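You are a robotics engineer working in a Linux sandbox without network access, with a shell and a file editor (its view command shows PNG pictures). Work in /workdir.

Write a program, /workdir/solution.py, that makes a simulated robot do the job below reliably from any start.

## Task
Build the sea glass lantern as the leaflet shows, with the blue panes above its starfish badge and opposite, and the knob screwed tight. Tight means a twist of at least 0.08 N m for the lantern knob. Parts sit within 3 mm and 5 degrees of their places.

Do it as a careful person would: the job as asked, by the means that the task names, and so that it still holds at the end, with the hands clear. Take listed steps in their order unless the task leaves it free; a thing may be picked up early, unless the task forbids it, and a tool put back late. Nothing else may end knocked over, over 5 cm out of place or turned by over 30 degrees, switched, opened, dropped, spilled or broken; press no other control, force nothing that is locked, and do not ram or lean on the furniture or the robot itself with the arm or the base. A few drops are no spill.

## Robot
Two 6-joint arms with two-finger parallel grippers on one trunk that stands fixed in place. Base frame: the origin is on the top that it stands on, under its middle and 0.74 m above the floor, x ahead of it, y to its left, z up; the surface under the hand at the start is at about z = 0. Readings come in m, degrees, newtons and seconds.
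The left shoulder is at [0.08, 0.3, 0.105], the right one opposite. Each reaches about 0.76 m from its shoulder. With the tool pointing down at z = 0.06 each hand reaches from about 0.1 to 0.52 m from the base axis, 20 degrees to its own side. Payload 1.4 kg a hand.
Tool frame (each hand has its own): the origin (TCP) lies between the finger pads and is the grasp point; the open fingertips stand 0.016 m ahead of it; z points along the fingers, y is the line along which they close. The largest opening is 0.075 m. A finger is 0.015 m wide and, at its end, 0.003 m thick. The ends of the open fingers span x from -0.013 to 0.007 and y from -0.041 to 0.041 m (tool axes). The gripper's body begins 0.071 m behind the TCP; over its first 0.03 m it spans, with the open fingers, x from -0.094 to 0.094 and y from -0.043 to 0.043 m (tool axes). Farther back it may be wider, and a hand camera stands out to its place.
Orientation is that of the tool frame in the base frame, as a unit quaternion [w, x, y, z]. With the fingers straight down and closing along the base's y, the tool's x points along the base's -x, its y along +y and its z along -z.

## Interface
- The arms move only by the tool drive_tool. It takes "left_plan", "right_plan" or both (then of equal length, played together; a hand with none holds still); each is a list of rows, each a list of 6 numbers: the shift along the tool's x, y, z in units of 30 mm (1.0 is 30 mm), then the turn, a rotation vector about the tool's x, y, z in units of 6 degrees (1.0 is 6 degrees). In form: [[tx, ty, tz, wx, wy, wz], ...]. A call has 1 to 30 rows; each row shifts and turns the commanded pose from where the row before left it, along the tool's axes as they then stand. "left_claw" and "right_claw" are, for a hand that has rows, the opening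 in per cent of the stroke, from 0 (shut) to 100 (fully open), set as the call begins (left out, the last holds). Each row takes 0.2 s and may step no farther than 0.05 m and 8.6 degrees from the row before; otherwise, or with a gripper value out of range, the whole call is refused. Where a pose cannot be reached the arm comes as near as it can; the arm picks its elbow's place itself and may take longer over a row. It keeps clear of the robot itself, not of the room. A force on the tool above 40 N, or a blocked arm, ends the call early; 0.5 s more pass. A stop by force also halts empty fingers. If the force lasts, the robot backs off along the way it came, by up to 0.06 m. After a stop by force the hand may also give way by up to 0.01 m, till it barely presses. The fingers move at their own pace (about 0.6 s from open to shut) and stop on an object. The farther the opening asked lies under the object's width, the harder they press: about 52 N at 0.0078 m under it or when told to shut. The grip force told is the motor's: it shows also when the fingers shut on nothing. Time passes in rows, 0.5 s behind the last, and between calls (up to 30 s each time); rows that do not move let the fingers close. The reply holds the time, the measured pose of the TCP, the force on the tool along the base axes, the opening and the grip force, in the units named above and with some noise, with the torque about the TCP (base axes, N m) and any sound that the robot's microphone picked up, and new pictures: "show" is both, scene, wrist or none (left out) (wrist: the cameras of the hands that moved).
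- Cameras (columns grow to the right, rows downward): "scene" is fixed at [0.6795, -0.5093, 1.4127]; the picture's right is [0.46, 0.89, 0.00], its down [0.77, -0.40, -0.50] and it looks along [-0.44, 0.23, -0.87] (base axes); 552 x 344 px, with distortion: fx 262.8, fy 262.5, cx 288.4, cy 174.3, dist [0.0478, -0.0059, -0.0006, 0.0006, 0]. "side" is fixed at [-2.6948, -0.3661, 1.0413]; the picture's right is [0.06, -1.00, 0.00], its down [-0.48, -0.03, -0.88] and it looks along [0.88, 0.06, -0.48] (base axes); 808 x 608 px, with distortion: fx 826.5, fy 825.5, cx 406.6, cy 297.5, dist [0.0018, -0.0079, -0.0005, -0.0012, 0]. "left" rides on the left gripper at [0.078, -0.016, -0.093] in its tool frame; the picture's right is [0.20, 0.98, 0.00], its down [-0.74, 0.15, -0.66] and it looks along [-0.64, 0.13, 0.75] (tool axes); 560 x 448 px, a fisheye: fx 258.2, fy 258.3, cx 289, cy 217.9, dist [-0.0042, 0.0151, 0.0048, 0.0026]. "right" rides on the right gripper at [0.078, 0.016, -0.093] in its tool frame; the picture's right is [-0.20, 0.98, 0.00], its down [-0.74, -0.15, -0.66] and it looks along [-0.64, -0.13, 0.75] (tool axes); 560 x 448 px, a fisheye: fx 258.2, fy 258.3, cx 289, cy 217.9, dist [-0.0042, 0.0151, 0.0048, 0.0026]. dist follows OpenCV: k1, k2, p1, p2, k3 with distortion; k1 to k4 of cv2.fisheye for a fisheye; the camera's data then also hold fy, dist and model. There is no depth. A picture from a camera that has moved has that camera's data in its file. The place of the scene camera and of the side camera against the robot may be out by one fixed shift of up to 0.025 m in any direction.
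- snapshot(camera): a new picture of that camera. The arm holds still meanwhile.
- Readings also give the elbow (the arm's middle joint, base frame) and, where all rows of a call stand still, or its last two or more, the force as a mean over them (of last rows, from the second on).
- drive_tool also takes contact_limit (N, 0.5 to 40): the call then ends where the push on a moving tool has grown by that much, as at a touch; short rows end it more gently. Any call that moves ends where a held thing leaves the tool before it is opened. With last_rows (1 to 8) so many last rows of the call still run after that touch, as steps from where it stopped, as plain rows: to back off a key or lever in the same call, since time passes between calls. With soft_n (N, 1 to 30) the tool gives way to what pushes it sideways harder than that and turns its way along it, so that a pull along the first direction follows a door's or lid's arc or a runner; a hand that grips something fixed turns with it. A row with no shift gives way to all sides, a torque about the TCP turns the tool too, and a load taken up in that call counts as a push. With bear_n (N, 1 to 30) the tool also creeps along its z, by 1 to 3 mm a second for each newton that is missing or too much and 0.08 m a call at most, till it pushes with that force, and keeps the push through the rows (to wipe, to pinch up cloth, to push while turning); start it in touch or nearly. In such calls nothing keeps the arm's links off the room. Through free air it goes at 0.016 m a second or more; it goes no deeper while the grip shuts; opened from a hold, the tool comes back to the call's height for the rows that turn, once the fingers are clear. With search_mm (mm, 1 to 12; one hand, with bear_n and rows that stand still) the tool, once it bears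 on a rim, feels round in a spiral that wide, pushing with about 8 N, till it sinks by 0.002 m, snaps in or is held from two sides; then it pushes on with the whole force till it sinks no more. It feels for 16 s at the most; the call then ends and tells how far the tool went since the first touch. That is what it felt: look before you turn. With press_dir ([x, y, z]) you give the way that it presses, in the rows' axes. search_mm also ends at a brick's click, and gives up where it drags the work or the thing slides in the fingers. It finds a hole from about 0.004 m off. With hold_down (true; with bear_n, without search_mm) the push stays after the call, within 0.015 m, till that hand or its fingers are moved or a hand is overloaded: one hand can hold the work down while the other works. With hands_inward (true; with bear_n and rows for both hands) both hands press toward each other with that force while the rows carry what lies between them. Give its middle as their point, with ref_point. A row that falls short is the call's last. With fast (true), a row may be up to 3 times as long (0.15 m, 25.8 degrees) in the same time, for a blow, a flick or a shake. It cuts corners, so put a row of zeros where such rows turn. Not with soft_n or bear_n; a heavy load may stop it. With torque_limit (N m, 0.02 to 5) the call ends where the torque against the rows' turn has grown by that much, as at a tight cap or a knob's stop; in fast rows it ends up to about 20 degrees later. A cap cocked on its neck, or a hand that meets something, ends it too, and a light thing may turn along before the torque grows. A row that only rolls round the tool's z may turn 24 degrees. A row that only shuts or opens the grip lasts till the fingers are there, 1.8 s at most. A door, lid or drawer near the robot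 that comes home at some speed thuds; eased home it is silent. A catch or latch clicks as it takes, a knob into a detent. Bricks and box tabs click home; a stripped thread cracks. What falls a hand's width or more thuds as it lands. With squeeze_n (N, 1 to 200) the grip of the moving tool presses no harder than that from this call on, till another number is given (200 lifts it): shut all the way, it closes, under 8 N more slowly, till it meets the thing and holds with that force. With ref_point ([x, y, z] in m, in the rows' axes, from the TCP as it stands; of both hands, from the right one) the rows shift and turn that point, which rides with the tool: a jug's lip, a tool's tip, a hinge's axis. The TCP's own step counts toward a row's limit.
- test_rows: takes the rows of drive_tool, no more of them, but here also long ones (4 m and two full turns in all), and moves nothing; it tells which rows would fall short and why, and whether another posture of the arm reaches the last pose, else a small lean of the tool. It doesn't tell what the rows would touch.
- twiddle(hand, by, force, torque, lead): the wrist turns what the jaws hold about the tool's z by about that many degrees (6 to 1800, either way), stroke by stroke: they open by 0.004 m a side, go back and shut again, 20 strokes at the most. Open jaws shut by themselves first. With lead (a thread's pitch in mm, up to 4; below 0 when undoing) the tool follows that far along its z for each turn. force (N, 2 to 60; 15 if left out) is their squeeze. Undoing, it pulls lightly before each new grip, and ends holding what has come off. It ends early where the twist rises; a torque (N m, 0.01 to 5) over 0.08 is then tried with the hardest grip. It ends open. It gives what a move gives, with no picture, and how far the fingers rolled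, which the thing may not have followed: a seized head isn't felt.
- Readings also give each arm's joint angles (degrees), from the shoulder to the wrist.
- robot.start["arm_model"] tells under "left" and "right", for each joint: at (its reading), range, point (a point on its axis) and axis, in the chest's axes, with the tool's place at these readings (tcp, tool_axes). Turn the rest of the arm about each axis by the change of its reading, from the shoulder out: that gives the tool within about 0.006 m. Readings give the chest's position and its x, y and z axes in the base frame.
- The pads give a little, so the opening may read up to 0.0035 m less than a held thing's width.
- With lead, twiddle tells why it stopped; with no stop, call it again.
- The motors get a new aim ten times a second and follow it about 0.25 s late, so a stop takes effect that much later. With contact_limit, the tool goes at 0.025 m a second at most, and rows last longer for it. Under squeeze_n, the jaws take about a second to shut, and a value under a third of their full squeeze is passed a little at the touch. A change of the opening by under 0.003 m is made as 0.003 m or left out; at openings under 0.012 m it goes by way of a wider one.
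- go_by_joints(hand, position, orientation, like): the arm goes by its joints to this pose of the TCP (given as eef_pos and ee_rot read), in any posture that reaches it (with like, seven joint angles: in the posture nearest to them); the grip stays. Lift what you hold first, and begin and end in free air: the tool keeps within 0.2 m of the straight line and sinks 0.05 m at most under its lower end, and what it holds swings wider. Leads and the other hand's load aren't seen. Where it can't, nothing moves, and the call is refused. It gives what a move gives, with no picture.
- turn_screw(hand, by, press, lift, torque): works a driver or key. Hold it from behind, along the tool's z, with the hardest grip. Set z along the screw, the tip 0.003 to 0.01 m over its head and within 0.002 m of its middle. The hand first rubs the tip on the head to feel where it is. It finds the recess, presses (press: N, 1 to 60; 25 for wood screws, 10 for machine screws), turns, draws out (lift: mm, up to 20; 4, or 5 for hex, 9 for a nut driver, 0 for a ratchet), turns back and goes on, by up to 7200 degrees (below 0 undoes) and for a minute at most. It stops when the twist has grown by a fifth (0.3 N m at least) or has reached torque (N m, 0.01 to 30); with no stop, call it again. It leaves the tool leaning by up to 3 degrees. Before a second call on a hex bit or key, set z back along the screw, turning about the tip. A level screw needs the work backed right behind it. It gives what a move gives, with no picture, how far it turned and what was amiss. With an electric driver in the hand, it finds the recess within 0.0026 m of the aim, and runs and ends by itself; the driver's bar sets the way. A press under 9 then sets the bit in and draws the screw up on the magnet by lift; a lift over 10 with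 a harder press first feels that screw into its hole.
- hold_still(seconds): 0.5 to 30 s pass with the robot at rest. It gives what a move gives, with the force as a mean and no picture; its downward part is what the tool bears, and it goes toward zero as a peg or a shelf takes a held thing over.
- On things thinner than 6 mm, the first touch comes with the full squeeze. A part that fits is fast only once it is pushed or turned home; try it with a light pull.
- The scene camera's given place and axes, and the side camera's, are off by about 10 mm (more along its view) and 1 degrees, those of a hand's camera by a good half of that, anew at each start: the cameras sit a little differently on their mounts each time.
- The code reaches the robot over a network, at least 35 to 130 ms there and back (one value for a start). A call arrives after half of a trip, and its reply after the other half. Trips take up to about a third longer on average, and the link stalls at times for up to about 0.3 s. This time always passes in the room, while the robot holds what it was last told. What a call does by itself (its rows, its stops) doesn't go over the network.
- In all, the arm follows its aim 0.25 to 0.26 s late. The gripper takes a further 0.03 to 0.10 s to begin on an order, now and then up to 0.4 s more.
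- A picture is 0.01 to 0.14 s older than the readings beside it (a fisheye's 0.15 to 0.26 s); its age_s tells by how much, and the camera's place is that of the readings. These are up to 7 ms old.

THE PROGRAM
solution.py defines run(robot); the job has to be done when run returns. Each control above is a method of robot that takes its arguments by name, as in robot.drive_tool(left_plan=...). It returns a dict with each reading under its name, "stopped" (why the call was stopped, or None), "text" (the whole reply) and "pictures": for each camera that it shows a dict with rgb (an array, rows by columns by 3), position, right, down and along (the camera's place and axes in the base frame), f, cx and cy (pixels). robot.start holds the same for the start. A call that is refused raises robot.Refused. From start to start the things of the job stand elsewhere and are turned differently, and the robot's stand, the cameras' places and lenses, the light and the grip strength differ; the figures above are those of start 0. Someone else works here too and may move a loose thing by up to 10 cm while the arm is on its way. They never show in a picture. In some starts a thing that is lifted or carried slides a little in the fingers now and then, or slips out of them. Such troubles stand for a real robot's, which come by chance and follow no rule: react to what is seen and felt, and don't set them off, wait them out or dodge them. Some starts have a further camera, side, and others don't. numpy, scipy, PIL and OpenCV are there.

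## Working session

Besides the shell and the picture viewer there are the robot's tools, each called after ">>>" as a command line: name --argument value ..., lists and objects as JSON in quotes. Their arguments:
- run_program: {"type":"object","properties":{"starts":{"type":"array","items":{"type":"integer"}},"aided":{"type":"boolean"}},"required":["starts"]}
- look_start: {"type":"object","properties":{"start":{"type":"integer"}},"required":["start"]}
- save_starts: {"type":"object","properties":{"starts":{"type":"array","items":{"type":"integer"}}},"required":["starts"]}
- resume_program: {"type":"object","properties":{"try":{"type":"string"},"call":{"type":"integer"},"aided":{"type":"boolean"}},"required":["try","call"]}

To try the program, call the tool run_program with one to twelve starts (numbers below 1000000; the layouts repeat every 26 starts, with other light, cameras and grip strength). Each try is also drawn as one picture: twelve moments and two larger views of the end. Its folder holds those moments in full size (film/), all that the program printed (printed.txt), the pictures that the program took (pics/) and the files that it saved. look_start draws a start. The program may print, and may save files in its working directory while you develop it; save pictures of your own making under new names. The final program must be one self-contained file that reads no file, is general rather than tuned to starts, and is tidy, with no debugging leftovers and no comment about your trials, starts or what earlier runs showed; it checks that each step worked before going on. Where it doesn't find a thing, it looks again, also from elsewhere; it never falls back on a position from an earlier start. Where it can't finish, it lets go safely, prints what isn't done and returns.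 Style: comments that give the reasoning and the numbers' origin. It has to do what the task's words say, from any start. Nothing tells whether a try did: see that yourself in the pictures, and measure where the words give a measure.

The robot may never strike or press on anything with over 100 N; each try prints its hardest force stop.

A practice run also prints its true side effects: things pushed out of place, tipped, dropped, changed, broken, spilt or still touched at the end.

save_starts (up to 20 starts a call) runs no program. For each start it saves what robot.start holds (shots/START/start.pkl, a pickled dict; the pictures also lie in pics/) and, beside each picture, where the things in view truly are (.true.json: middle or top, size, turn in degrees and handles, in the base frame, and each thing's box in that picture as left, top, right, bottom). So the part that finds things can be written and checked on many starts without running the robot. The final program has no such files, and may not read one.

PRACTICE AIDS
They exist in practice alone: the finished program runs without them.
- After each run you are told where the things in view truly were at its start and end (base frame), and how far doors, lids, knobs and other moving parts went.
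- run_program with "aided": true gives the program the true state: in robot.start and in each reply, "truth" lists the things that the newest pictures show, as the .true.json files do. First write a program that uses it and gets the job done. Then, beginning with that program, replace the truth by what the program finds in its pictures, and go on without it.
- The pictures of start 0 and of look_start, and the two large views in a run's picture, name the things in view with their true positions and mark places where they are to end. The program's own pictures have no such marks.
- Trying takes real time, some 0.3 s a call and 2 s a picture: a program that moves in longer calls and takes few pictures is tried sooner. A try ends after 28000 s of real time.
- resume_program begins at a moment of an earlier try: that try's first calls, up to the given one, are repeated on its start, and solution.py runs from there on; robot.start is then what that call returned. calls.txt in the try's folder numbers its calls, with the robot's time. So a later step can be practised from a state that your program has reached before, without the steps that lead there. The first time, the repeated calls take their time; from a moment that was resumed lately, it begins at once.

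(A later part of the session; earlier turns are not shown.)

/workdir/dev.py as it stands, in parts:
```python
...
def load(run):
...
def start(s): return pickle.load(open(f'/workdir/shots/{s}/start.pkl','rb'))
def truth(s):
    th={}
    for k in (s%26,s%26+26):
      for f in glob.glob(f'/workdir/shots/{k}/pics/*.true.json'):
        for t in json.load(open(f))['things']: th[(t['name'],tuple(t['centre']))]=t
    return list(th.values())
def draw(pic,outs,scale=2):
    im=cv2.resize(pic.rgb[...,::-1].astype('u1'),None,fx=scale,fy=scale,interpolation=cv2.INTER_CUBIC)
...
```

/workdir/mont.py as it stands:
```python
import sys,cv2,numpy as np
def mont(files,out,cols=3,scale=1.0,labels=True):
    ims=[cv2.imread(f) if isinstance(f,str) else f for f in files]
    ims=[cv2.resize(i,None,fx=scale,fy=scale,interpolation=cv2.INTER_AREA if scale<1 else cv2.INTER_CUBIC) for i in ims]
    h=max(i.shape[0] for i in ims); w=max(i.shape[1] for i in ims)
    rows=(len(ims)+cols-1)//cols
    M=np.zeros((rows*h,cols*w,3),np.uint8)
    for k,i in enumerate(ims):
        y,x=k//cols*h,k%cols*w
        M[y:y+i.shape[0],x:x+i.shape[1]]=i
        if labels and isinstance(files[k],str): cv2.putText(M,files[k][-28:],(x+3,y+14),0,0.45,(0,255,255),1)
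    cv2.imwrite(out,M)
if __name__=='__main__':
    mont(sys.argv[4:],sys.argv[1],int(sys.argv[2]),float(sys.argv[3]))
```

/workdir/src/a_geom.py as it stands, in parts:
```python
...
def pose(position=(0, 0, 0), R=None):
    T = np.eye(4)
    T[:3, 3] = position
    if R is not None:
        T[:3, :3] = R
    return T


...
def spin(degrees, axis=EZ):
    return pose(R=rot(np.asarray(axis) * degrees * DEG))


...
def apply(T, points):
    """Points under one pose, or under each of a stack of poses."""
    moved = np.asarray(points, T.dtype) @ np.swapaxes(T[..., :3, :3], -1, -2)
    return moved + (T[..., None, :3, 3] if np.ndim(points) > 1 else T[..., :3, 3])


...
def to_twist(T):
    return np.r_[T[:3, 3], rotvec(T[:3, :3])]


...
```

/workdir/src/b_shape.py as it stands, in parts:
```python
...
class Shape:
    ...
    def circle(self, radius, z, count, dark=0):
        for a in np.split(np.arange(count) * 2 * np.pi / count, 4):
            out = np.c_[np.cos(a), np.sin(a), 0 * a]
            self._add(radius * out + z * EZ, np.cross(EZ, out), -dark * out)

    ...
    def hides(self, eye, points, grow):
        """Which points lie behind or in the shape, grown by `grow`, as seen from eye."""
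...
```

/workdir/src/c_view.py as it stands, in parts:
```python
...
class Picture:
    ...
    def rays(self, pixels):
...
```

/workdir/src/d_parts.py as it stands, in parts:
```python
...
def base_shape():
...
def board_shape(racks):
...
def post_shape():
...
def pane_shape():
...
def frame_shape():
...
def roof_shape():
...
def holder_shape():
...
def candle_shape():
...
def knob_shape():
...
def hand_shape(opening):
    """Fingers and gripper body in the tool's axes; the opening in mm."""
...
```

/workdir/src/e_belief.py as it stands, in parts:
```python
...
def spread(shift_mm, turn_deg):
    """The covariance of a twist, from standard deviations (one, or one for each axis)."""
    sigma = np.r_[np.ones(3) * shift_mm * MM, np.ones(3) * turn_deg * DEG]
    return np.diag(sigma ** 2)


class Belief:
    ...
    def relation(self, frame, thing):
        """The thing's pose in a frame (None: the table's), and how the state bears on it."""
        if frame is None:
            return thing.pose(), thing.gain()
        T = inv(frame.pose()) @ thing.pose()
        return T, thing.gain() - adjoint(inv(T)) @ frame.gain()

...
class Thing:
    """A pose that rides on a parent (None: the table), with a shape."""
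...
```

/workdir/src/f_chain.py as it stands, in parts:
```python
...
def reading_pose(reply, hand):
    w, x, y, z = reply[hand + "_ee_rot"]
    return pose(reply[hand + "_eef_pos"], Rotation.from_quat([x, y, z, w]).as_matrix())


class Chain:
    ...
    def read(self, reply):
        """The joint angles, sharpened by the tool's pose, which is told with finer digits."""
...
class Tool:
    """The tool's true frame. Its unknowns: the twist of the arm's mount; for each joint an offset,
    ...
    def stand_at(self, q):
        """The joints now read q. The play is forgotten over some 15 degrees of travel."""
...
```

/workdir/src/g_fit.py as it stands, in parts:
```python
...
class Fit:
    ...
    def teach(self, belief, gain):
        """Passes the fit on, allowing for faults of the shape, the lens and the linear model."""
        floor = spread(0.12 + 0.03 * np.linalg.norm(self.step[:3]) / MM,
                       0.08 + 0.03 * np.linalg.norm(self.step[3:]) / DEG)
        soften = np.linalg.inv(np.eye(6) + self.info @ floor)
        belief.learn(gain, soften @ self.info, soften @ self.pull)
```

View /workdir/v/a.png

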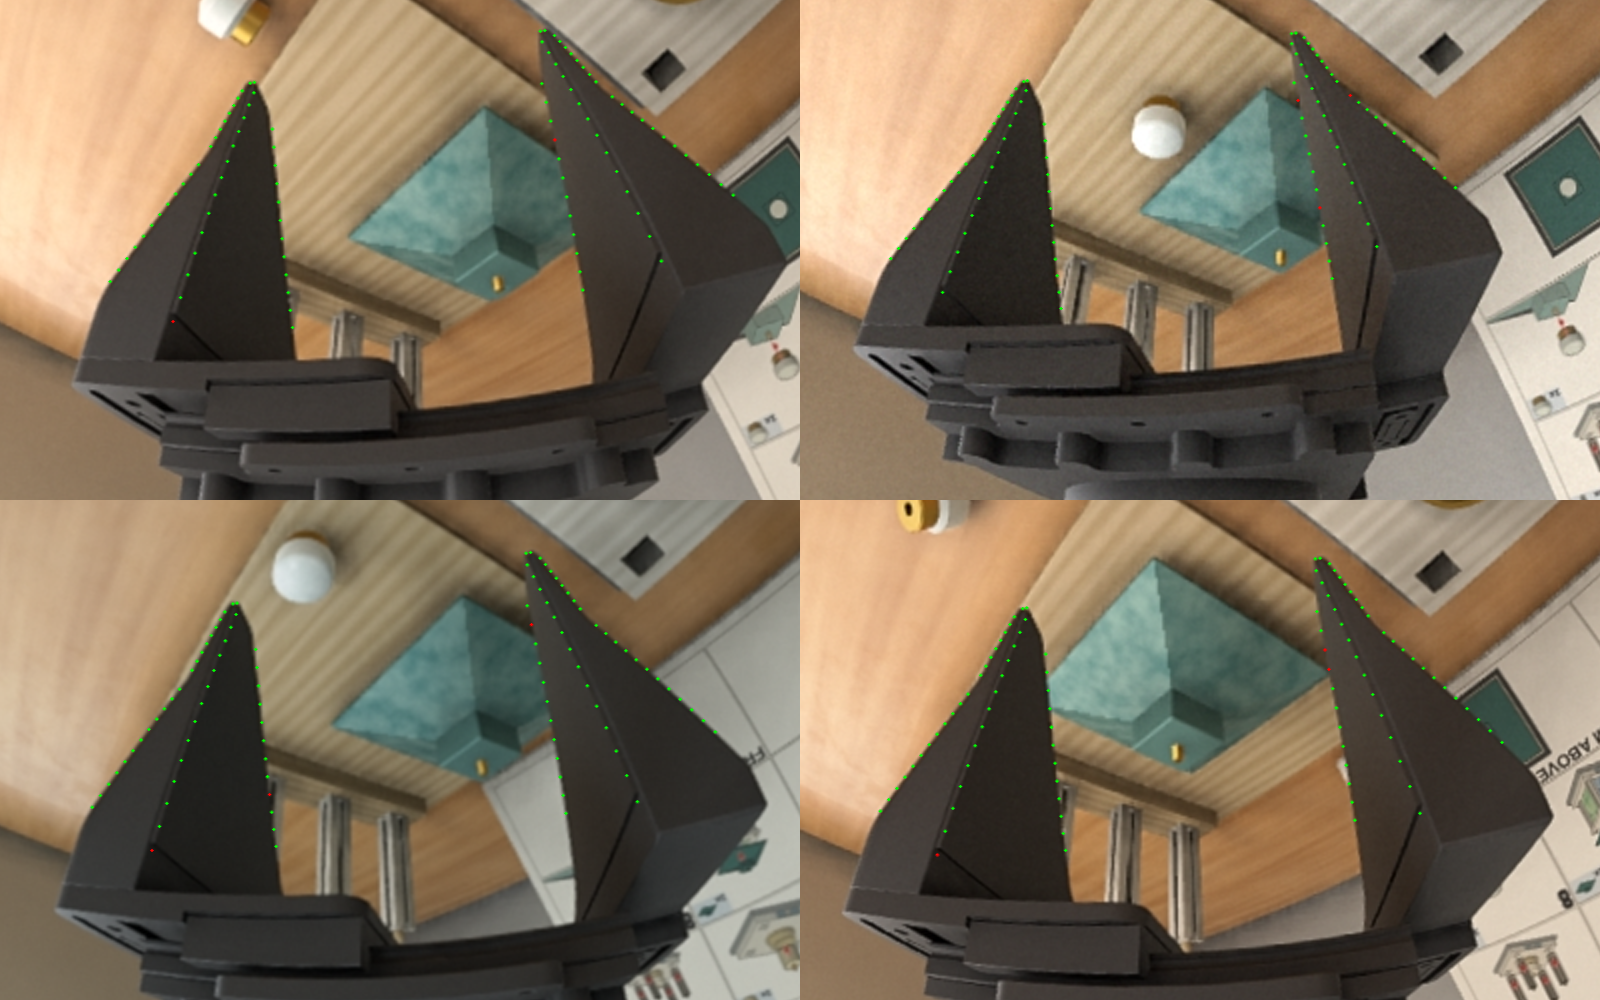

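```bash
cd /workdir; cat > t.py <<'E'
from dev import *
SH=dict(base=base_shape(),pb=board_shape([((75,114),(-104,104),24)]),nb=board_shape([((-105,-45),(y-6,y+6),22) for y in SLOTS]),post=post_shape(),pane=pane_shape(),frame=frame_shape(),roof=roof_shape(),holder=holder_shape(),candle=candle_shape(),knob=knob_shape())
NM={'lantern base':'base','lantern post board':'pb','lantern pane board':'nb','lantern post':'post','blue mosaic pane':'pane','green mosaic pane':'pane','lantern top frame':'frame','lantern roof':'roof','brass candle holder':'holder','battery candle':'candle','lantern knob':'knob'}
def setup(s):
    st=start(s);b=Belief();ch=Chain(st,'right');tool=Tool(b,ch,ch.read(st));p=st['pictures']['right']
    X=inv(reading_pose(st,'right'))@pose(p['position'],Rotation.from_matrix(np.array([p['right'],p['down'],p['along']]).T).as_matrix())
    cam=Thing(b,'cam',None,tool,X,spread(np.array((3.5,5,5)),0.45))
    hand=Thing(b,'hand',hand_shape(st['right_grip_width']*1e3),tool,np.eye(4),spread(0.1,0.3))
    T,H=b.relation(cam,hand);f=Fit(Picture(p),hand.shape,T,H@b.cov@H.T,[]);f.teach(b,H)
    th=[]
    for t in truth(s):
        if t['tilt'] or t['name'] not in NM: continue
        k=NM[t['name']];z=0 if k in('base','pb','nb') else .008
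        th.append(Thing(b,t['name'].split()[0][0]+'-'+k,SH[k],None,pose((*t['centre'][:2],z))@spin(t['yaw']),spread(np.array((1,1,.2)),np.array((.1,.1,.7)))))
    th.sort(key=lambda t:(t.name!='l-base',-t.shape.radius))
    return b,ch,tool,cam,hand,th
def process(run,s,verbose=True,order=None):
    b,ch,tool,cam,hand,th=setup(s);ims=[];res=[]
    V=[v for v in load(run) if v['hand']=='right' and v['l']['tag'] in('cal','survey')]
    if order: V=[V[i] for i in order]
    for v in V:
        pic=Picture(v['meta']);tool.stand_at(ch.read(v['l']));hand.shape=hand_shape(v['l']['right_grip_width']*1e3)
        fits=[];t0=time.time();line=''
        for t in th:
            T,H=b.relation(cam,t);Ci=inv(cam.pose())
            f=Fit(pic,t.shape,T,H@b.cov@H.T,[(o.shape,Ci@o.pose()) for o in th+[hand] if o is not t])
            if f.seen<8: continue
            if f.match>0.4: f.teach(b,H)
            fits.append(f);line+=' %s %.2f'%(t.name[2:],f.match)
            if t.name=='l-base': line+='(%.1fmm %.2fd)'%(np.linalg.norm(f.step[:3])*1e3,np.linalg.norm(f.step[3:])/DEG)
        if verbose: print('%.2fs'%(time.time()-t0),line)
        ims.append(draw(pic,fits));res.append((pic,cam.pose().copy(),hand.shape,tool.pose().copy()))
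    if verbose: print(tool.faults.reshape(4,6),to_twist(tool.mount))
    return ims,res,th
if __name__=='__main__':
    ims,_,_=process('runs/005_start1',1)
    ims,_,_=process('runs/007_start4',4,order=[1,2,0,3,4,5])
    mont([ims[i] for i in (0,1,4,5)],'v/a.png',2,0.9)
E
python t.py; cp t.py dev2.py
```

```text
0.18s  base 0.94(14.0mm 3.31d) pb 0.97 nb 0.83 roof 0.79 frame 0.98 pane 1.00 pane 1.00 post 0.89 post 0.98 post 0.91 candle 0.98 knob 0.88
0.12s  base 0.93(2.9mm 0.37d) pb 1.00 nb 0.79 roof 0.82 frame 0.97 pane 0.99 pane 0.99 pane 0.93 pane 0.92 post 0.96 post 0.99 post 0.95 post 0.97 candle 0.97 holder 0.90 knob 0.87
0.10s  base 0.95(1.0mm 0.07d) pb 0.98 nb 0.92 roof 0.86 frame 0.99 pane 0.99 pane 1.00 pane 0.97 pane 0.95 post 0.98 post 0.98 post 1.00 post 0.94 candle 0.98 holder 0.94 knob 0.85
0.09s  base 0.96(1.6mm 0.33d) pb 0.92 nb 0.65 roof 0.83 frame 0.99 pane 1.00 pane 1.00 post 0.99 post 0.95 post 0.85 post 0.92 knob 0.86
0.08s  base 0.98(1.0mm 0.16d) pb 0.83 nb 0.63 roof 0.88 frame 0.99 pane 1.00 post 0.92 post 0.98 post 0.96 post 0.95 knob 0.88
0.10s  base 0.95(0.7mm 0.13d) pb 0.80 nb 0.63 roof 0.86 frame 0.98 pane 1.00 pane 1.00 pane 1.00 post 0.93 post 0.98 post 0.90 post 0.93 knob 0.85
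0.08s  base 0.96(1.3mm 0.26d) pb 0.94 nb 0.91 roof 0.80 frame 0.99 post 0.89 post 0.83 post 0.85 post 0.91 knob 0.86
0.08s  base 0.96(1.3mm 0.18d) pb 0.91 nb 0.69 roof 0.87 frame 1.00 pane 1.00 post 0.71 post 0.82 candle 0.96 knob 0.86
0.08s  base 0.96(3.1mm 0.50d) pb 0.69 nb 0.73 roof 0.80 frame 1.00 pane 1.00 post 0.79 post 0.87 post 0.81 post 0.82 knob 0.86
0.08s  base 0.95(3.0mm 0.40d) pb 0.95 roof 0.82 frame 0.97 post 0.87 post 0.78 post 0.77 post 0.87 knob 0.83
0.08s  base 0.95(1.7mm 0.34d) pb 1.00 nb 0.92 roof 0.83 frame 0.99 post 0.86 post 0.83 post 0.87 post 0.92 knob 0.85
0.10s  base 0.94(1.8mm 0.22d) pb 0.91 nb 0.67 roof 0.84 frame 0.96 pane 1.00 pane 0.99 pane 1.00 post 0.99 post 0.94 post 0.89 post 0.96 candle 0.97 holder 1.00 knob 0.86
0.11s  base 0.93(1.1mm 0.17d) pb 0.96 nb 0.69 roof 0.86 frame 0.98 pane 1.00 pane 1.00 pane 0.98 post 1.00 post 0.97 post 0.94 post 0.95 candle 0.97 holder 1.00 knob 0.86
0.11s  base 0.93(1.9mm 0.22d) pb 0.97 nb 0.79 roof 0.80 frame 0.98 pane 1.00 pane 1.00 pane 0.94 pane 0.86 post 0.95 post 0.98 post 0.93 post 0.92 candle 0.98 holder 0.91 knob 0.87
0.08s  base 0.94(0.9mm 0.09d) pb 0.98 nb 0.92 roof 0.80 frame 1.00 post 0.85 post 0.88 candle 0.93 holder 0.88 knob 0.85
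0.07s  base 0.92(2.0mm 0.30d) pb 0.96 roof 0.84 post 0.89 post 0.88 post 0.91 post 0.88 knob 0.85
0.10s  base 0.93(2.0mm 0.31d) pb 1.00 nb 0.83 roof 0.80 frame 0.99 pane 1.00 pane 1.00 pane 1.00 post 0.99 post 0.95 post 0.93 post 0.99 candle 0.89 holder 0.88 knob 0.82
0.09s  base 0.92(0.2mm 0.07d) pb 0.97 nb 0.75 roof 0.86 frame 0.97 pane 0.99 pane 0.95 pane 0.95 post 1.00 post 0.99 candle 0.92 holder 0.92 knob 0.83
0.08s  base 0.97(1.8mm 0.29d) pb 0.91 nb 0.79 roof 0.84 frame 0.96 pane 0.99 pane 0.79 pane 0.98 post 0.99 candle 0.90 holder 0.97 knob 0.83
0.08s  base 0.95(0.5mm 0.09d) pb 0.98 nb 0.81 roof 0.82 frame 0.99 post 0.97 post 0.99 post 0.98 post 1.00 candle 0.96 knob 0.84
0.09s  base 0.96(1.2mm 0.18d) pb 0.98 nb 0.86 roof 0.73 frame 0.97 pane 1.00 post 0.93 post 0.93 post 0.90 post 0.97 candle 0.97 knob 0.83
0.08s  base 0.94(1.3mm 0.16d) pb 0.86 nb 0.80 roof 0.80 frame 0.96 pane 0.90 pane 0.99 pane 0.94 pane 1.00 candle 0.98 holder 0.93
0.08s  base 0.96(0.8mm 0.07d) pb 0.87 nb 0.70 roof 0.83 frame 0.98 pane 0.93 pane 1.00 pane 0.95 pane 1.00 candle 0.96 holder 0.95
0.08s  base 0.91(0.3mm 0.23d) pb 0.97 nb 0.83 roof 0.78 frame 0.99 pane 0.97 pane 1.00 pane 0.98 pane 0.98 post 0.92 candle 0.98 holder 0.96
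0.08s  base 0.93(1.2mm 0.17d) pb 0.95 nb 0.75 roof 0.76 frame 0.99 pane 0.99 pane 0.97 pane 0.96 pane 0.98 candle 0.90 holder 0.95 knob 0.89
0.11s  base 0.91(1.4mm 0.31d) pb 0.96 nb 0.87 roof 0.81 frame 0.97 pane 0.98 pane 0.98 pane 0.95 pane 0.98 post 1.00 post 0.98 post 0.98 post 0.98 candle 0.86 holder 0.93 knob 0.83
0.08s  base 0.92(0.5mm 0.05d) pb 0.93 nb 0.91 roof 0.87 frame 0.98 pane 0.98 post 1.00 post 0.96 post 0.97 candle 0.95 holder 0.96 knob 0.82
0.10s  base 0.93(0.3mm 0.05d) pb 0.94 nb 0.69 roof 0.84 frame 1.00 pane 1.00 pane 0.92 pane 1.00 pane 0.91 post 0.93 post 0.97 post 0.97 candle 0.95 holder 0.92 knob 0.86
0.09s  base 0.93(1.2mm 0.18d) pb 0.98 nb 0.80 roof 0.82 frame 0.99 pane 0.99 pane 0.95 pane 0.98 pane 0.97 post 0.93 post 0.99 post 0.95 candle 0.87 holder 0.95 knob 0.87
0.07s  base 0.93(1.3mm 0.12d) pb 0.99 roof 0.84 frame 1.00 post 0.85 post 0.79 post 0.78 post 0.85 knob 0.88
0.08s  base 0.96(0.8mm 0.15d) pb 0.84 nb 0.75 roof 0.89 frame 0.98 post 0.88 post 0.84 post 0.83 post 0.80 candle 0.98 knob 0.87
0.06s  base 0.94(1.5mm 0.19d) pb 0.87 nb 0.52 roof 0.93 frame 1.00 post 0.53 candle 0.99 knob 0.91
0.09s  base 0.96(0.4mm 0.04d) pb 0.86 roof 0.87 post 0.67 post 0.79 post 0.87 post 0.92 candle 1.00 knob 0.90
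0.08s  base 0.95(1.1mm 0.15d) pb 0.88 nb 0.57 roof 0.88 frame 0.97 post 0.82 post 0.88 post 0.89 candle 0.97 knob 0.95
0.11s  base 0.93(0.9mm 0.11d) pb 0.99 nb 0.77 roof 0.85 frame 1.00 pane 1.00 pane 0.99 pane 1.00 post 0.89 post 0.87 post 0.85 post 0.94 candle 0.98 knob 0.89
0.09s  base 0.93(0.7mm 0.16d) pb 0.98 roof 0.97 frame 1.00 pane 1.00 post 0.90 post 0.76 candle 1.00 knob 0.88
0.09s  base 0.95(0.8mm 0.24d) pb 0.93 nb 0.74 roof 0.77 frame 1.00 post 0.76 post 0.61 post 0.84 post 0.97 knob 0.87
0.06s  base 0.98(1.9mm 0.29d) pb 0.90 roof 0.87 post 0.90 post 0.93 post 0.84 knob 0.88
0.06s  base 0.97(2.0mm 0.22d) pb 0.86 nb 0.87 roof 0.91 frame 1.00 post 0.91 post 0.64 knob 0.91
0.07s  base 0.92(1.5mm 0.21d) pb 0.91 nb 0.76 roof 0.92 frame 0.98 pane 0.99 pane 0.98 pane 0.93 pane 0.85 candle 0.96 holder 0.96
[[ 0.814  0.172 -0.004 -0.365  3.144 -0.552]
 [-0.381  0.06   0.073 -0.138 -0.466 -0.147]
 [ 0.     0.041  0.028  0.112  0.343  0.   ]
 [ 0.043 -0.027 -0.056 -0.01  -0.066 -0.026]] [-0.001  0.005  0.001  0.005 -0.01   0.002]
0.16s  base 0.93(11.2mm 3.01d) nb 0.64 roof 0.78 frame 0.97 pane 0.84 pane 0.96 pane 0.91 pane 0.95 post 0.75 post 0.60 post 0.62 post 0.75 candle 0.97 knob 0.86
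0.06s  base 0.88(8.2mm 0.98d) nb 0.60 roof 0.83 frame 1.00 pane 0.99 pane 0.69 pane 0.92 candle 0.97
0.06s  base 0.88(2.9mm 0.37d) nb 0.96 roof 0.79 frame 0.98 post 0.40 candle 0.88 knob 0.84
0.08s  base 0.90(2.5mm 0.44d) nb 0.60 roof 0.83 frame 0.94 pane 1.00 pane 0.89 post 0.42 post 0.68 post 0.65 post 0.69 candle 0.95 knob 0.77
0.07s  base 0.92(1.6mm 0.19d) nb 0.48 roof 0.73 frame 1.00 post 0.77 post 0.59 post 0.63 post 0.63 knob 0.88
0.05s  base 0.91(0.8mm 0.09d) roof 0.68 post 0.67 post 0.73 post 0.64 post 0.43 knob 0.82
[[ 0.255  1.062  0.187  2.62   0.929 -0.4  ]
 [-0.055 -0.026 -0.105 -0.067 -0.016 -0.274]
 [ 0.    -0.009  0.018  0.229  0.012  0.   ]
 [ 0.036 -0.014  0.043  0.067 -0.011  0.054]] [ 0.013  0.003 -0.001 -0.001 -0.018  0.001]
```

View /workdir/v/a.png

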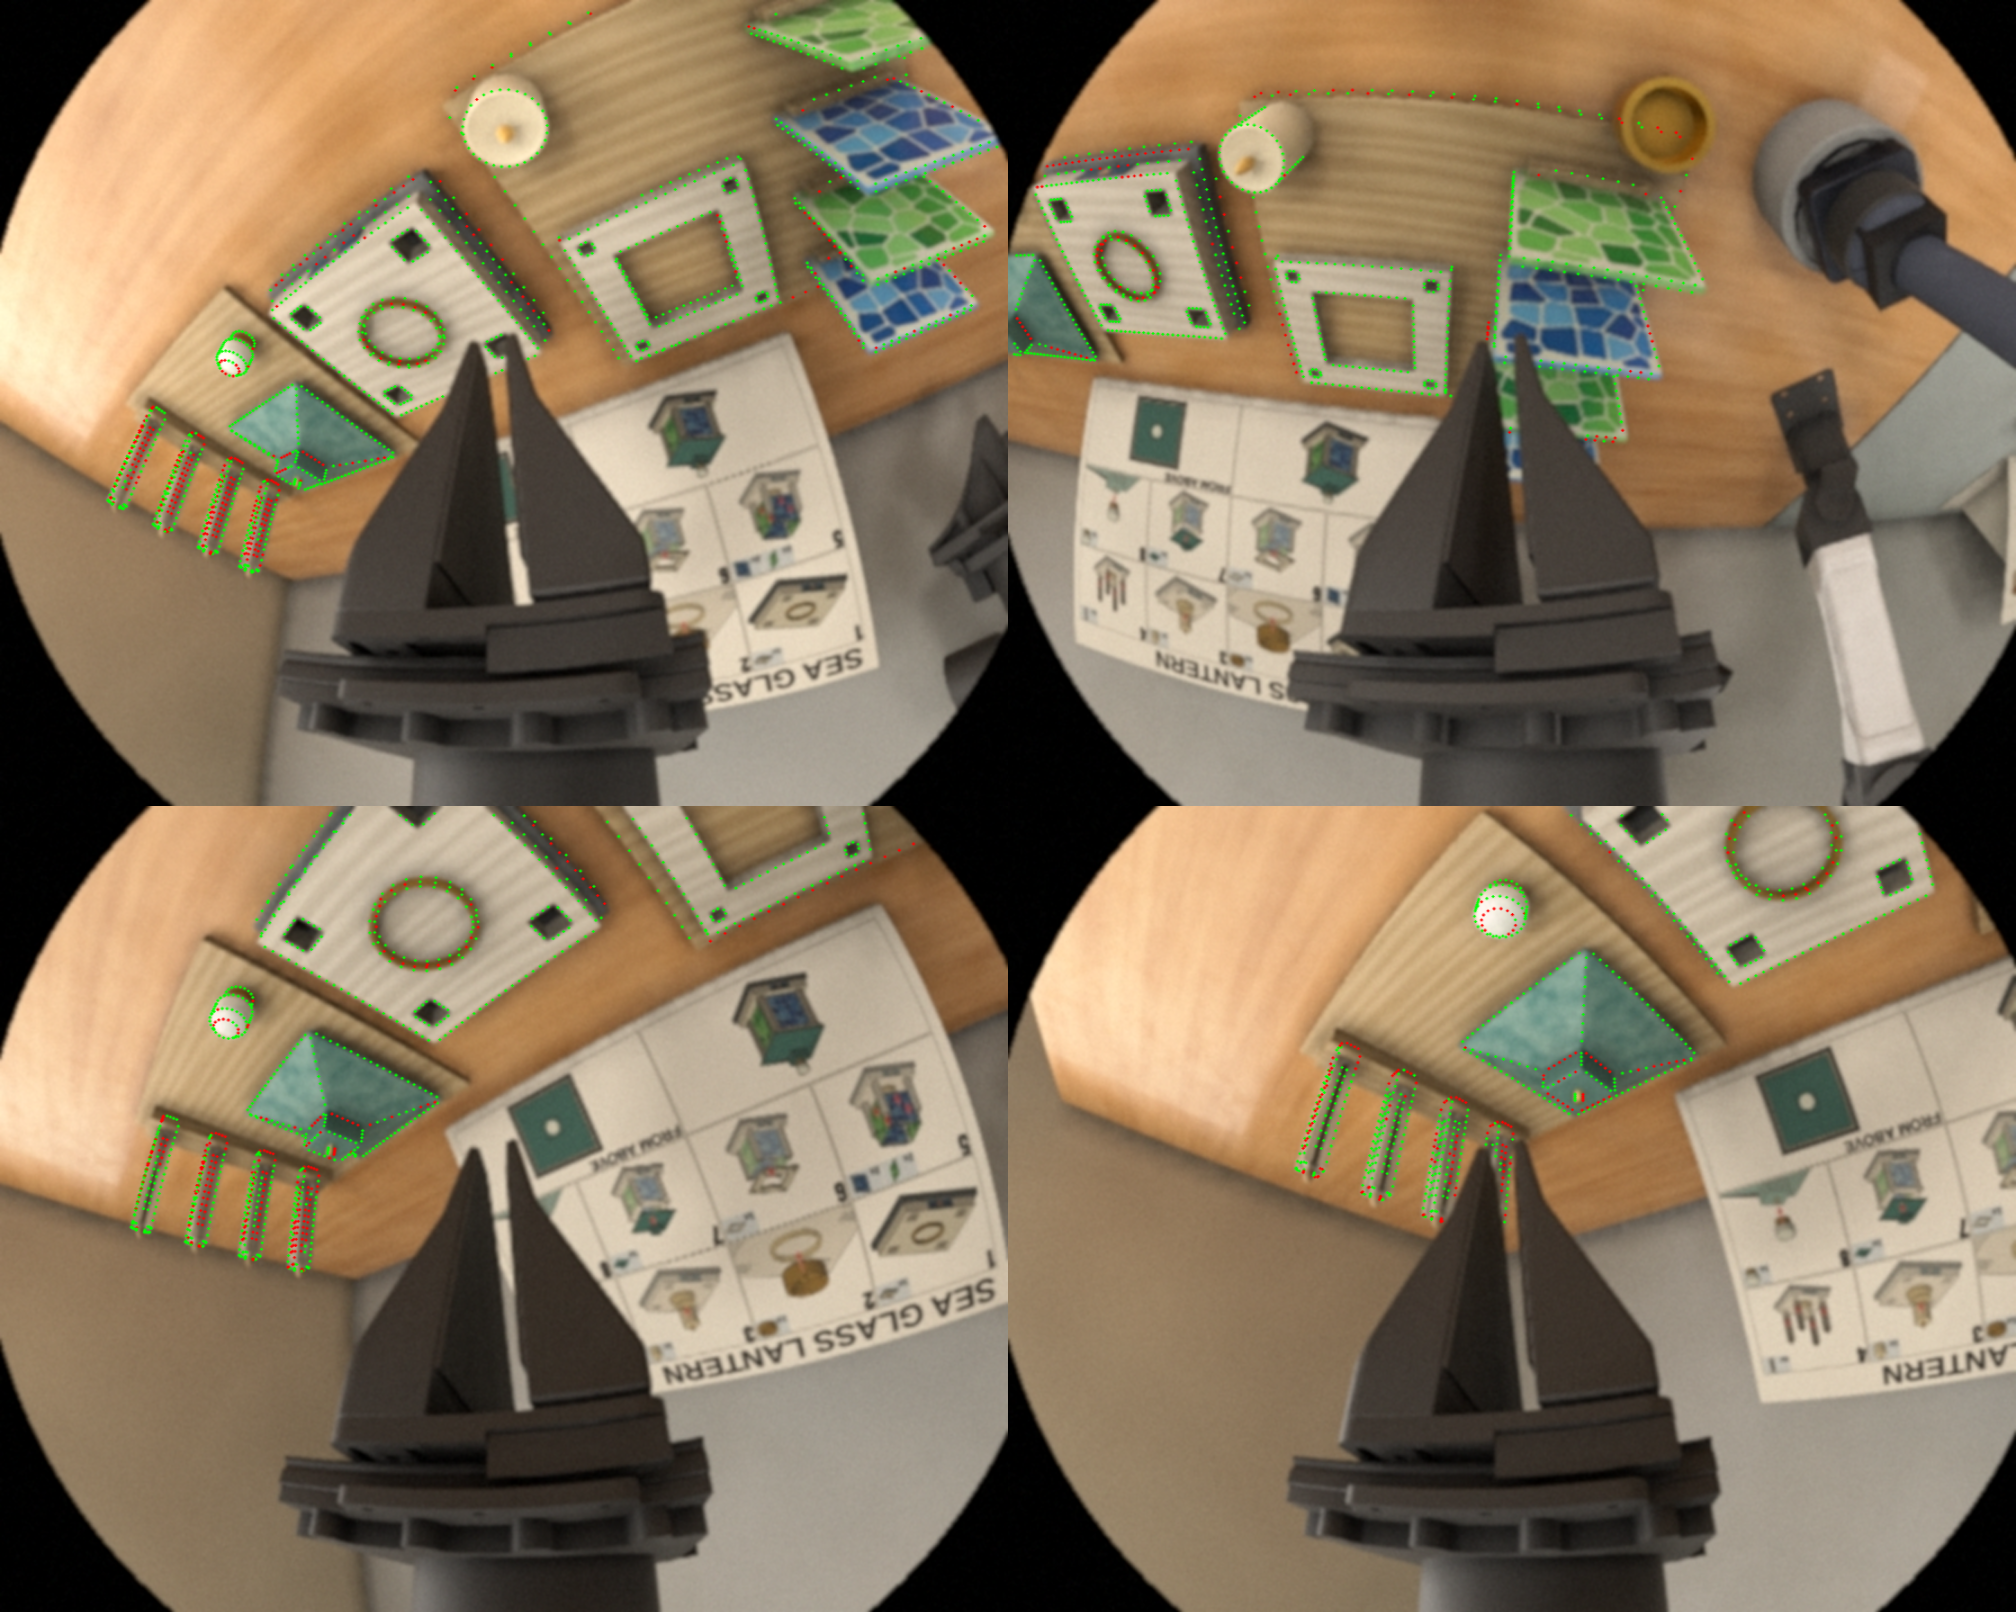

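```bash
cd /workdir; cat > t.py <<'E'
from dev2 import *
D={}
S=[0,3,4,10,11,16,18,19,20,21,22,25]
keep={}
for s in S:
    ims,res,th=process(f'runs/007_start{s}',s,False,[1,2,0,3,4,5])
    keep[s]=[(r[1],r[3]) for r in res]
    px=np.stack(np.meshgrid(np.arange(0,560,2),np.arange(0,448,2)),-1).reshape(-1,2).astype(float)
    d={}
    for pic,C,hs,Tt in res:
        ok=pic.at(pic.valid,px)>0;x=px[ok];r=pic.rays(x)@C[:3,:3].T;e=C[:3,3]
        dist=np.where(r[:,2]<-0.05,-e[2]/np.minimum(r[:,2],-0.05),3);far=e+r*dist[:,None]*0.999
        hit=np.array([t.shape.hides(inv(t.pose())[:3,3],apply(inv(t.pose()),far),0.002) for t in th])
        core=np.array([t.shape.hides(inv(t.pose())[:3,3],apply(inv(t.pose()),far),-0.0015) for t in th])
        hh=hs.hides(inv(Tt)[:3,3]*0+apply(inv(Tt),e),apply(inv(Tt),far),0.004)
        col=pic.at(cv2.blur(pic.rgb,(2,2)),x)
        board=np.array([t.name[2:] in('pb','nb') for t in th])
        for k,t in enumerate(th):
            oth=hit[[j for j in range(len(th)) if j!=k and (board[k] or not board[j]) and th[j].name!=t.name]].any(0)
            d.setdefault(t.name,[]).append(col[core[k]&~oth&~hh])
        uu=(far[:,0]-far[:,1])/2**.5;vv=(far[:,0]+far[:,1])/2**.5
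        d.setdefault('table',[]).append(col[~hit.any(0)&~hh&(vv<0.2)&(vv>-0.2)&(uu>0.2)&(uu<0.8)])
    d={k:np.vstack(v) for k,v in d.items()}
    b=d['l-base'];w=np.median(b[b.sum(1)>np.percentile(b.sum(1),60)],0);print(s,w,w/w[1])
    D[s]=(d,w)
pickle.dump((D,keep),open('col.pkl','wb'))
import itertools
names=sorted({k for s in D for k in D[s][0]})
ims=[]
for n in names:
    im=np.zeros((300,600,3),'u1')
    for s in D:
        d,w=D[s]
        if n not in d or not len(d[n]): continue
        c=d[n][np.random.default_rng(0).integers(len(d[n]),size=600)];cn=c/w
        hsv=cv2.cvtColor((cn/2).astype('f4')[None],cv2.COLOR_RGB2HSV)[0]
        for (h,sa,v),cc in zip(hsv,c):
            X=int(150+150*sa*np.cos(h*DEG));Y=int(150-150*sa*np.sin(h*DEG))
            im[min(Y,299),min(X,299)]=cc[::-1].clip(60,255)
            im[int(299-min(v*2/1.5,1)*299),300+int(sa*299)]=cc[::-1].clip(60,255)
    cv2.putText(im,n,(5,15),0,0.6,(0,255,255),1);cv2.circle(im,(150,150),75,(60,60,60));cv2.line(im,(300,0),(300,300),(90,90,90));cv2.line(im,(300,100),(600,100),(60,60,60));cv2.line(im,(450,0),(450,300),(60,60,60))
    ims.append(im)
    c=np.vstack([D[s][0][n]/D[s][1] for s in D if n in D[s][0]]);hsv=cv2.cvtColor((c/2).astype('f4')[None],cv2.COLOR_RGB2HSV)[0]*[1,1,2]
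    print(n,[np.percentile(hsv[:,k],[5,25,50,75,95]).round(2).tolist() for k in range(3)])
mont(ims,'v/a.png',3)
E
python t.py
```

```text
0 [142.   121.    95.25] [1.174 1.    0.787]
3 [132.25 110.75  86.5 ] [1.194 1.    0.781]
4 [148.25 123.75  94.25] [1.198 1.    0.762]
10 [130.    114.25   91.875] [1.138 1.    0.804]
11 [142.5  132.75 109.5 ] [1.073 1.    0.825]
16 [130.75  118.375  95.875] [1.105 1.    0.81 ]
18 [164.75 145.25 117.  ] [1.134 1.    0.806]
19 [128.875 119.375 100.625] [1.08  1.    0.843]Traceback (most recent call last):
  File "/workdir/t.py", line 24, in <module>
    b=d['l-base'];w=np.median(b[b.sum(1)>np.percentile(b.sum(1),60)],0);print(s,w,w/w[1])
      ~^^^^^^^^^^
KeyError: 'l-base'
```

View /workdir/v/a.png

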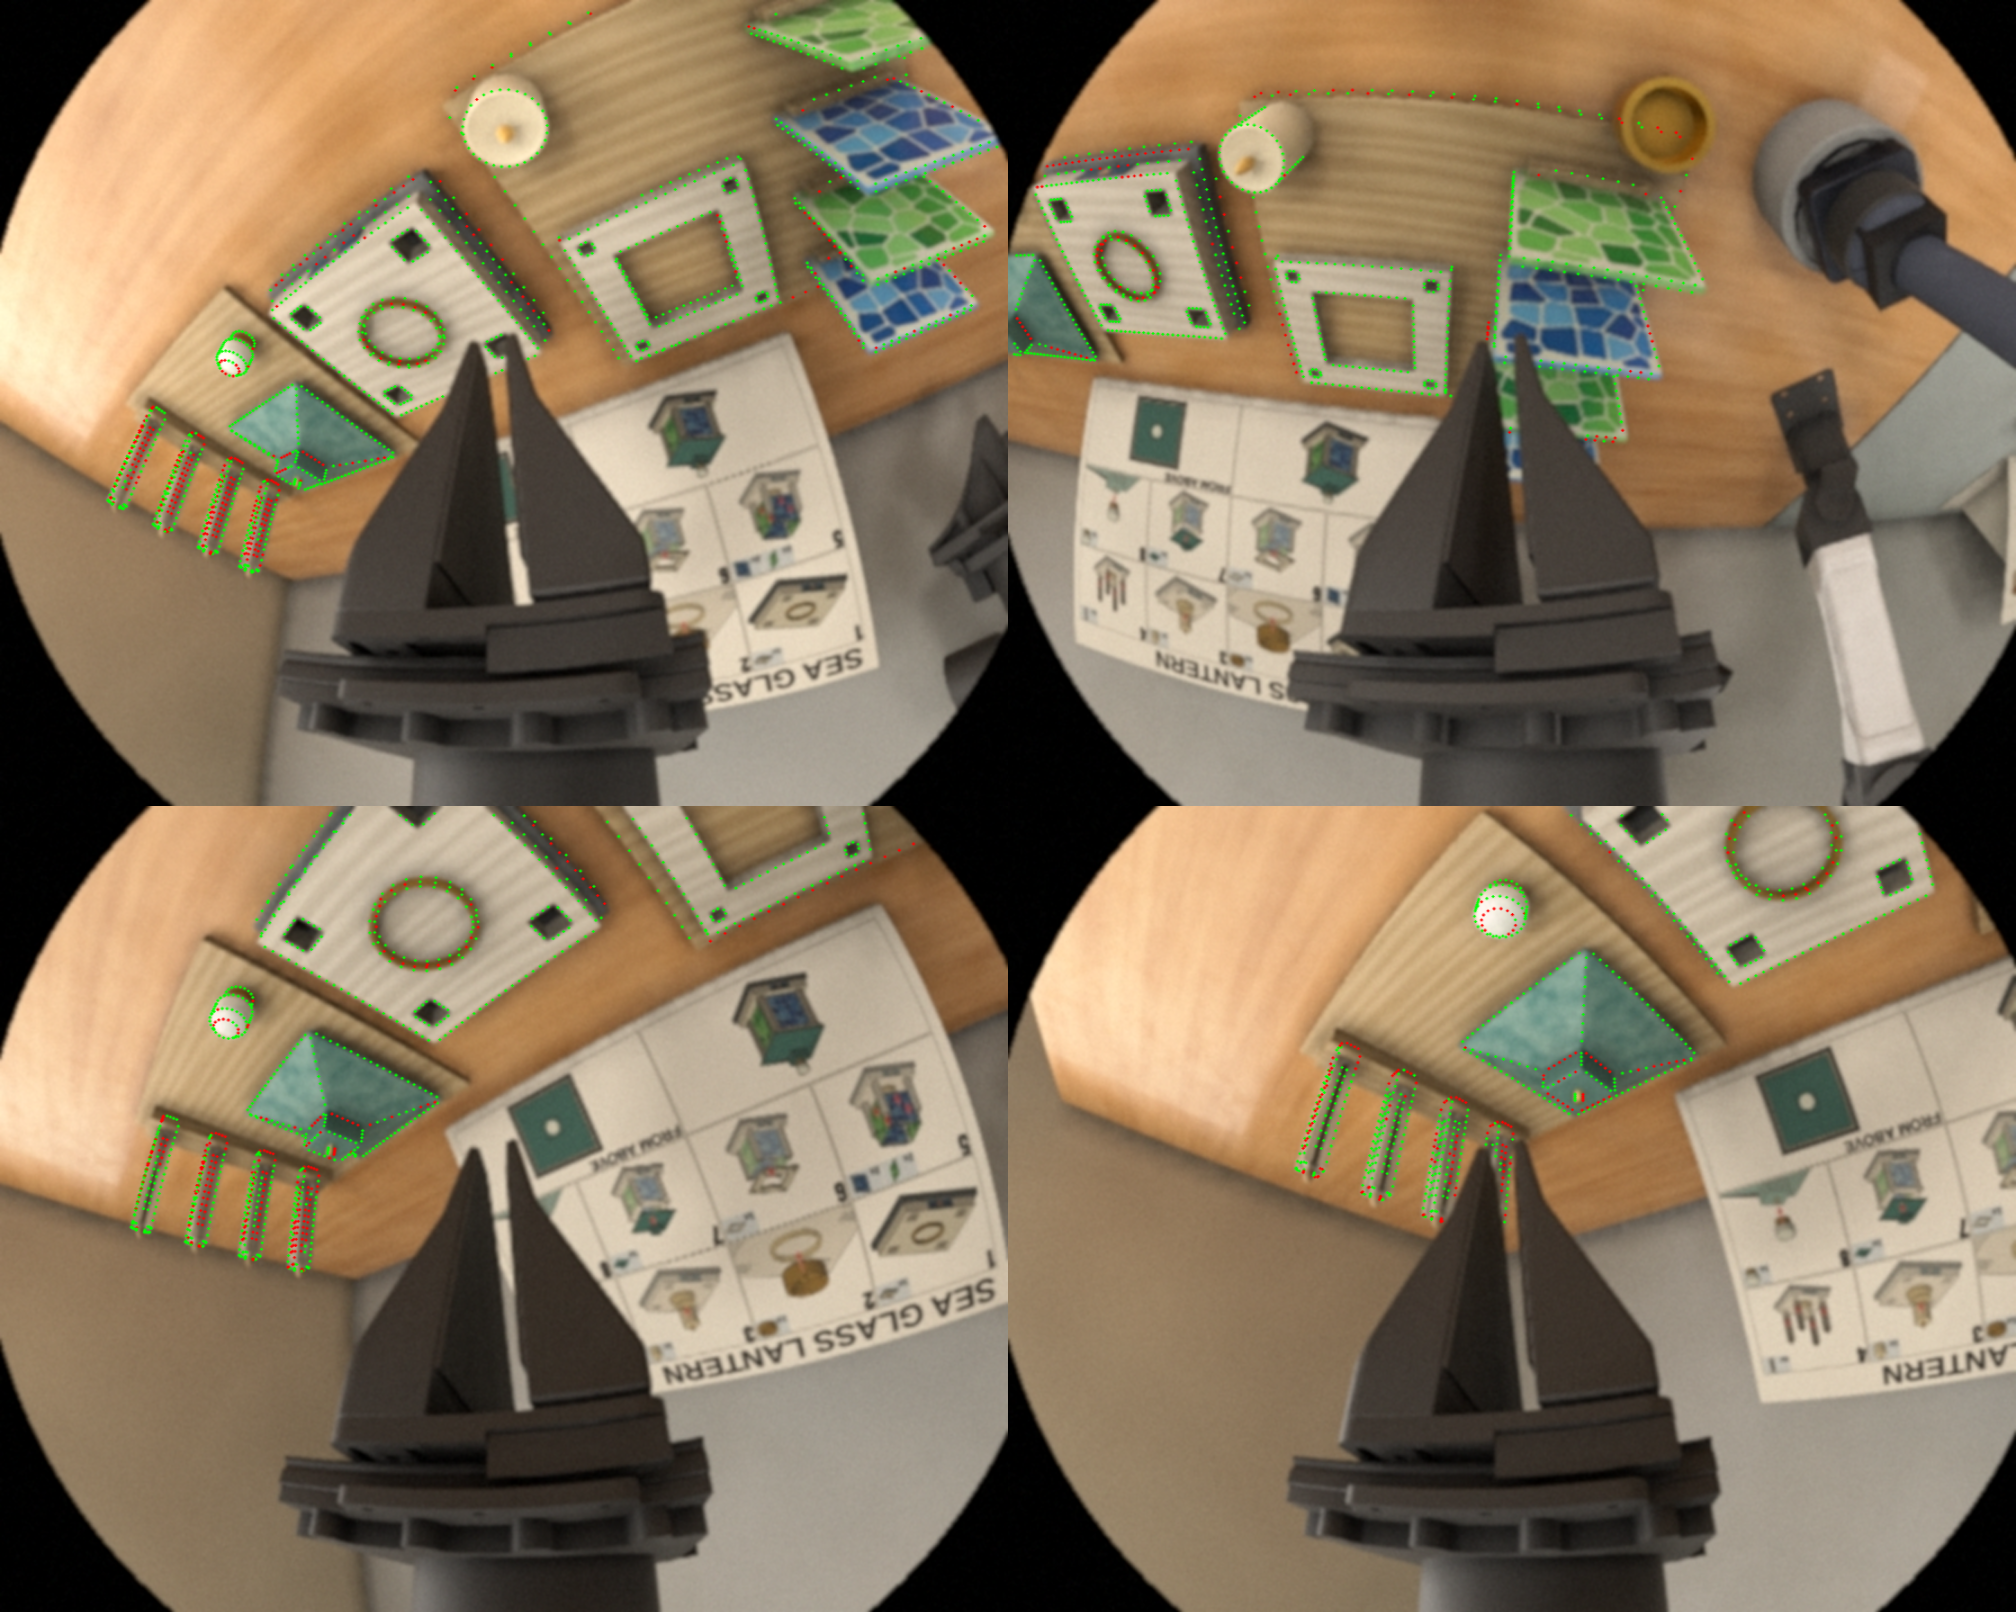

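```bash
cd /workdir; python - <<'E'
s=open('dev.py').read()
s=s.replace("    return list(th.values())\n","""    th=list(th.values());names={t['name'] for t in th};dy=-0.07*(s%26 in(4,22))
    def add(n,c,y=-45): 
        if n not in names: th.append(dict(name=n,centre=c,yaw=y,tilt=0))
    add('lantern base',[0.398,-0.175+dy,0.019]);add('brass candle holder',[0.209,-0.063+dy,0.019])
    for n,k,x in(('lantern post board','lantern post',.096),('lantern pane board','mosaic pane',-.0745)):
        P=[t for t in th if t['name'].endswith(k)];c=np.mean([t['centre'] for t in P],0);y=P[0]['yaw']
        add(n,list(c-x*np.array([np.cos(y*DEG),np.sin(y*DEG),0])),y)
    return th
""")
open('dev.py','w').write(s)
E
python t.py
```

```text
0 [142.   121.    95.25] [1.174 1.    0.787]
3 [132.25 110.75  86.5 ] [1.194 1.    0.781]
4 [148.25  124.     94.375] [1.196 1.    0.761]
10 [130.    114.25   91.875] [1.138 1.    0.804]
11 [142.5  132.75 109.5 ] [1.073 1.    0.825]
16 [130.75 118.25  95.75] [1.106 1.    0.81 ]
18 [164.75 145.25 117.  ] [1.134 1.    0.806]
19 [128.875 119.375 100.625] [1.08  1.    0.843]
20 [143.25 129.75 106.25] [1.104 1.    0.819]
21 [149.875 134.    108.75 ] [1.118 1.    0.812]
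22 [160.75 141.75 113.  ] [1.134 1.    0.797]
25 [153.375 132.    103.25 ] [1.162 1.    0.782]
b-candle [[182.66, 196.9, 205.12, 216.03, 242.04], [0.01, 0.02, 0.02, 0.03, 0.04], [0.85, 0.88, 0.92, 0.97, 1.01]]
b-holder [[171.47, 195.95, 207.72, 217.66, 229.86], [0.01, 0.02, 0.03, 0.05, 0.21], [0.7, 0.83, 0.92, 0.97, 1.17]]
b-pane [[215.75, 216.59, 217.07, 217.63, 218.5], [0.22, 0.24, 0.25, 0.26, 0.27], [1.2, 1.47, 1.63, 1.76, 2.01]]
g-pane [[201.34, 211.58, 216.81, 217.69, 218.79], [0.03, 0.06, 0.23, 0.25, 0.26], [0.88, 0.97, 1.33, 1.48, 1.69]]
l-base [[14.2, 58.34, 194.21, 243.91, 341.38], [0.0, 0.0, 0.01, 0.01, 0.02], [0.87, 0.92, 0.96, 1.0, 1.02]]
l-frame [[216.37, 217.29, 217.84, 218.37, 218.95], [0.21, 0.23, 0.24, 0.24, 0.25], [1.1, 1.42, 1.58, 1.64, 2.12]]
l-knob [[7.64, 28.99, 210.23, 309.14, 352.07], [0.0, 0.01, 0.01, 0.01, 0.02], [0.94, 0.97, 0.99, 1.05, 1.09]]Traceback (most recent call last):
  File "/workdir/t.py", line 43, in <module>
    c=np.vstack([D[s][0][n]/D[s][1] for s in D if n in D[s][0]]);hsv=cv2.cvtColor((c/2).astype('f4')[None],cv2.COLOR_RGB2HSV)[0]*[1,1,2]
                                                                     ~~~~~~~~~~~~^^^^^^^^^^^^^^^^^^^^^^^^^^^^^^^^^^^^^^^^^^^^
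cv2.error: OpenCV(4.12.0) /io/opencv/modules/imgproc/src/color.cpp:199: error: (-215:Assertion failed) !_src.empty() in function 'cvtColor'
```

```bash
cd /workdir; sed -i 's/t.shape.hides(inv(t.pose())\[:3,3\],/t.shape.hides(apply(inv(t.pose()),e),/g' t.py; python t.py && echo OK
```

```text
0 [199.   187.75 170.  ] [1.06  1.    0.905]
3 [200.5  185.25 165.  ] [1.082 1.    0.891]
4 [202.75 187.5  164.5 ] [1.081 1.    0.877]
10 [195.   189.5  174.25] [1.029 1.    0.92 ]
11 [199.75 204.5  192.5 ] [0.977 1.    0.941]
16 [185.5  184.75 171.5 ] [1.004 1.    0.928]
18 [245.  238.  217.5] [1.029 1.    0.914]
19 [198.25 201.25 193.5 ] [0.985 1.    0.961]
20 [226.5  225.5  209.75] [1.004 1.    0.93 ]
21 [216.  213.5 198. ] [1.012 1.    0.927]
22 [238.5  231.25 208.75] [1.031 1.    0.903]
25 [215.5  203.5  180.25] [1.059 1.    0.886]
b-candle [[37.31, 40.14, 43.29, 45.92, 57.09], [0.07, 0.09, 0.11, 0.13, 0.29], [0.78, 0.94, 1.02, 1.08, 1.18]]
b-holder [[35.42, 36.49, 37.15, 38.86, 42.13], [0.57, 0.67, 0.76, 0.89, 0.95], [0.4, 0.47, 0.53, 0.61, 0.72]]
b-pane [[170.51, 209.62, 214.15, 217.62, 222.83], [0.09, 0.3, 0.46, 0.6, 0.77], [0.45, 0.66, 0.78, 0.91, 1.03]]
g-pane [[54.88, 104.6, 111.49, 117.99, 128.79], [0.15, 0.26, 0.34, 0.44, 0.53], [0.45, 0.61, 0.75, 0.86, 0.98]]
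l-base [[20.82, 38.79, 64.92, 214.03, 280.68], [0.0, 0.01, 0.01, 0.06, 0.35], [0.34, 0.62, 0.9, 0.99, 1.07]]
l-frame [[25.12, 37.46, 46.08, 64.17, 224.48], [0.0, 0.01, 0.02, 0.03, 0.06], [0.51, 0.78, 0.85, 0.91, 0.99]]
l-knob [[31.62, 51.16, 209.79, 221.68, 233.23], [0.02, 0.06, 0.09, 0.11, 0.62], [0.56, 0.9, 1.14, 1.23, 1.38]]
l-nb [[34.85, 36.14, 37.04, 37.87, 39.16], [0.25, 0.28, 0.29, 0.31, 0.33], [0.5, 0.62, 0.71, 0.8, 0.91]]
l-pb [[34.47, 36.29, 37.17, 37.99, 39.29], [0.2, 0.23, 0.25, 0.27, 0.36], [0.44, 0.73, 0.88, 0.98, 1.05]]
l-post [[25.72, 31.8, 34.95, 37.18, 42.22], [0.04, 0.09, 0.12, 0.16, 0.3], [0.41, 0.51, 0.61, 0.76, 0.93]]
l-roof [[174.3, 181.15, 183.22, 186.45, 188.48], [0.24, 0.28, 0.3, 0.32, 0.35], [0.41, 0.58, 0.65, 0.82, 0.95]]
table [[26.92, 28.88, 30.3, 31.23, 43.42], [0.15, 0.27, 0.37, 0.43, 0.48], [0.71, 0.97, 1.06, 1.14, 1.25]]
OK
```

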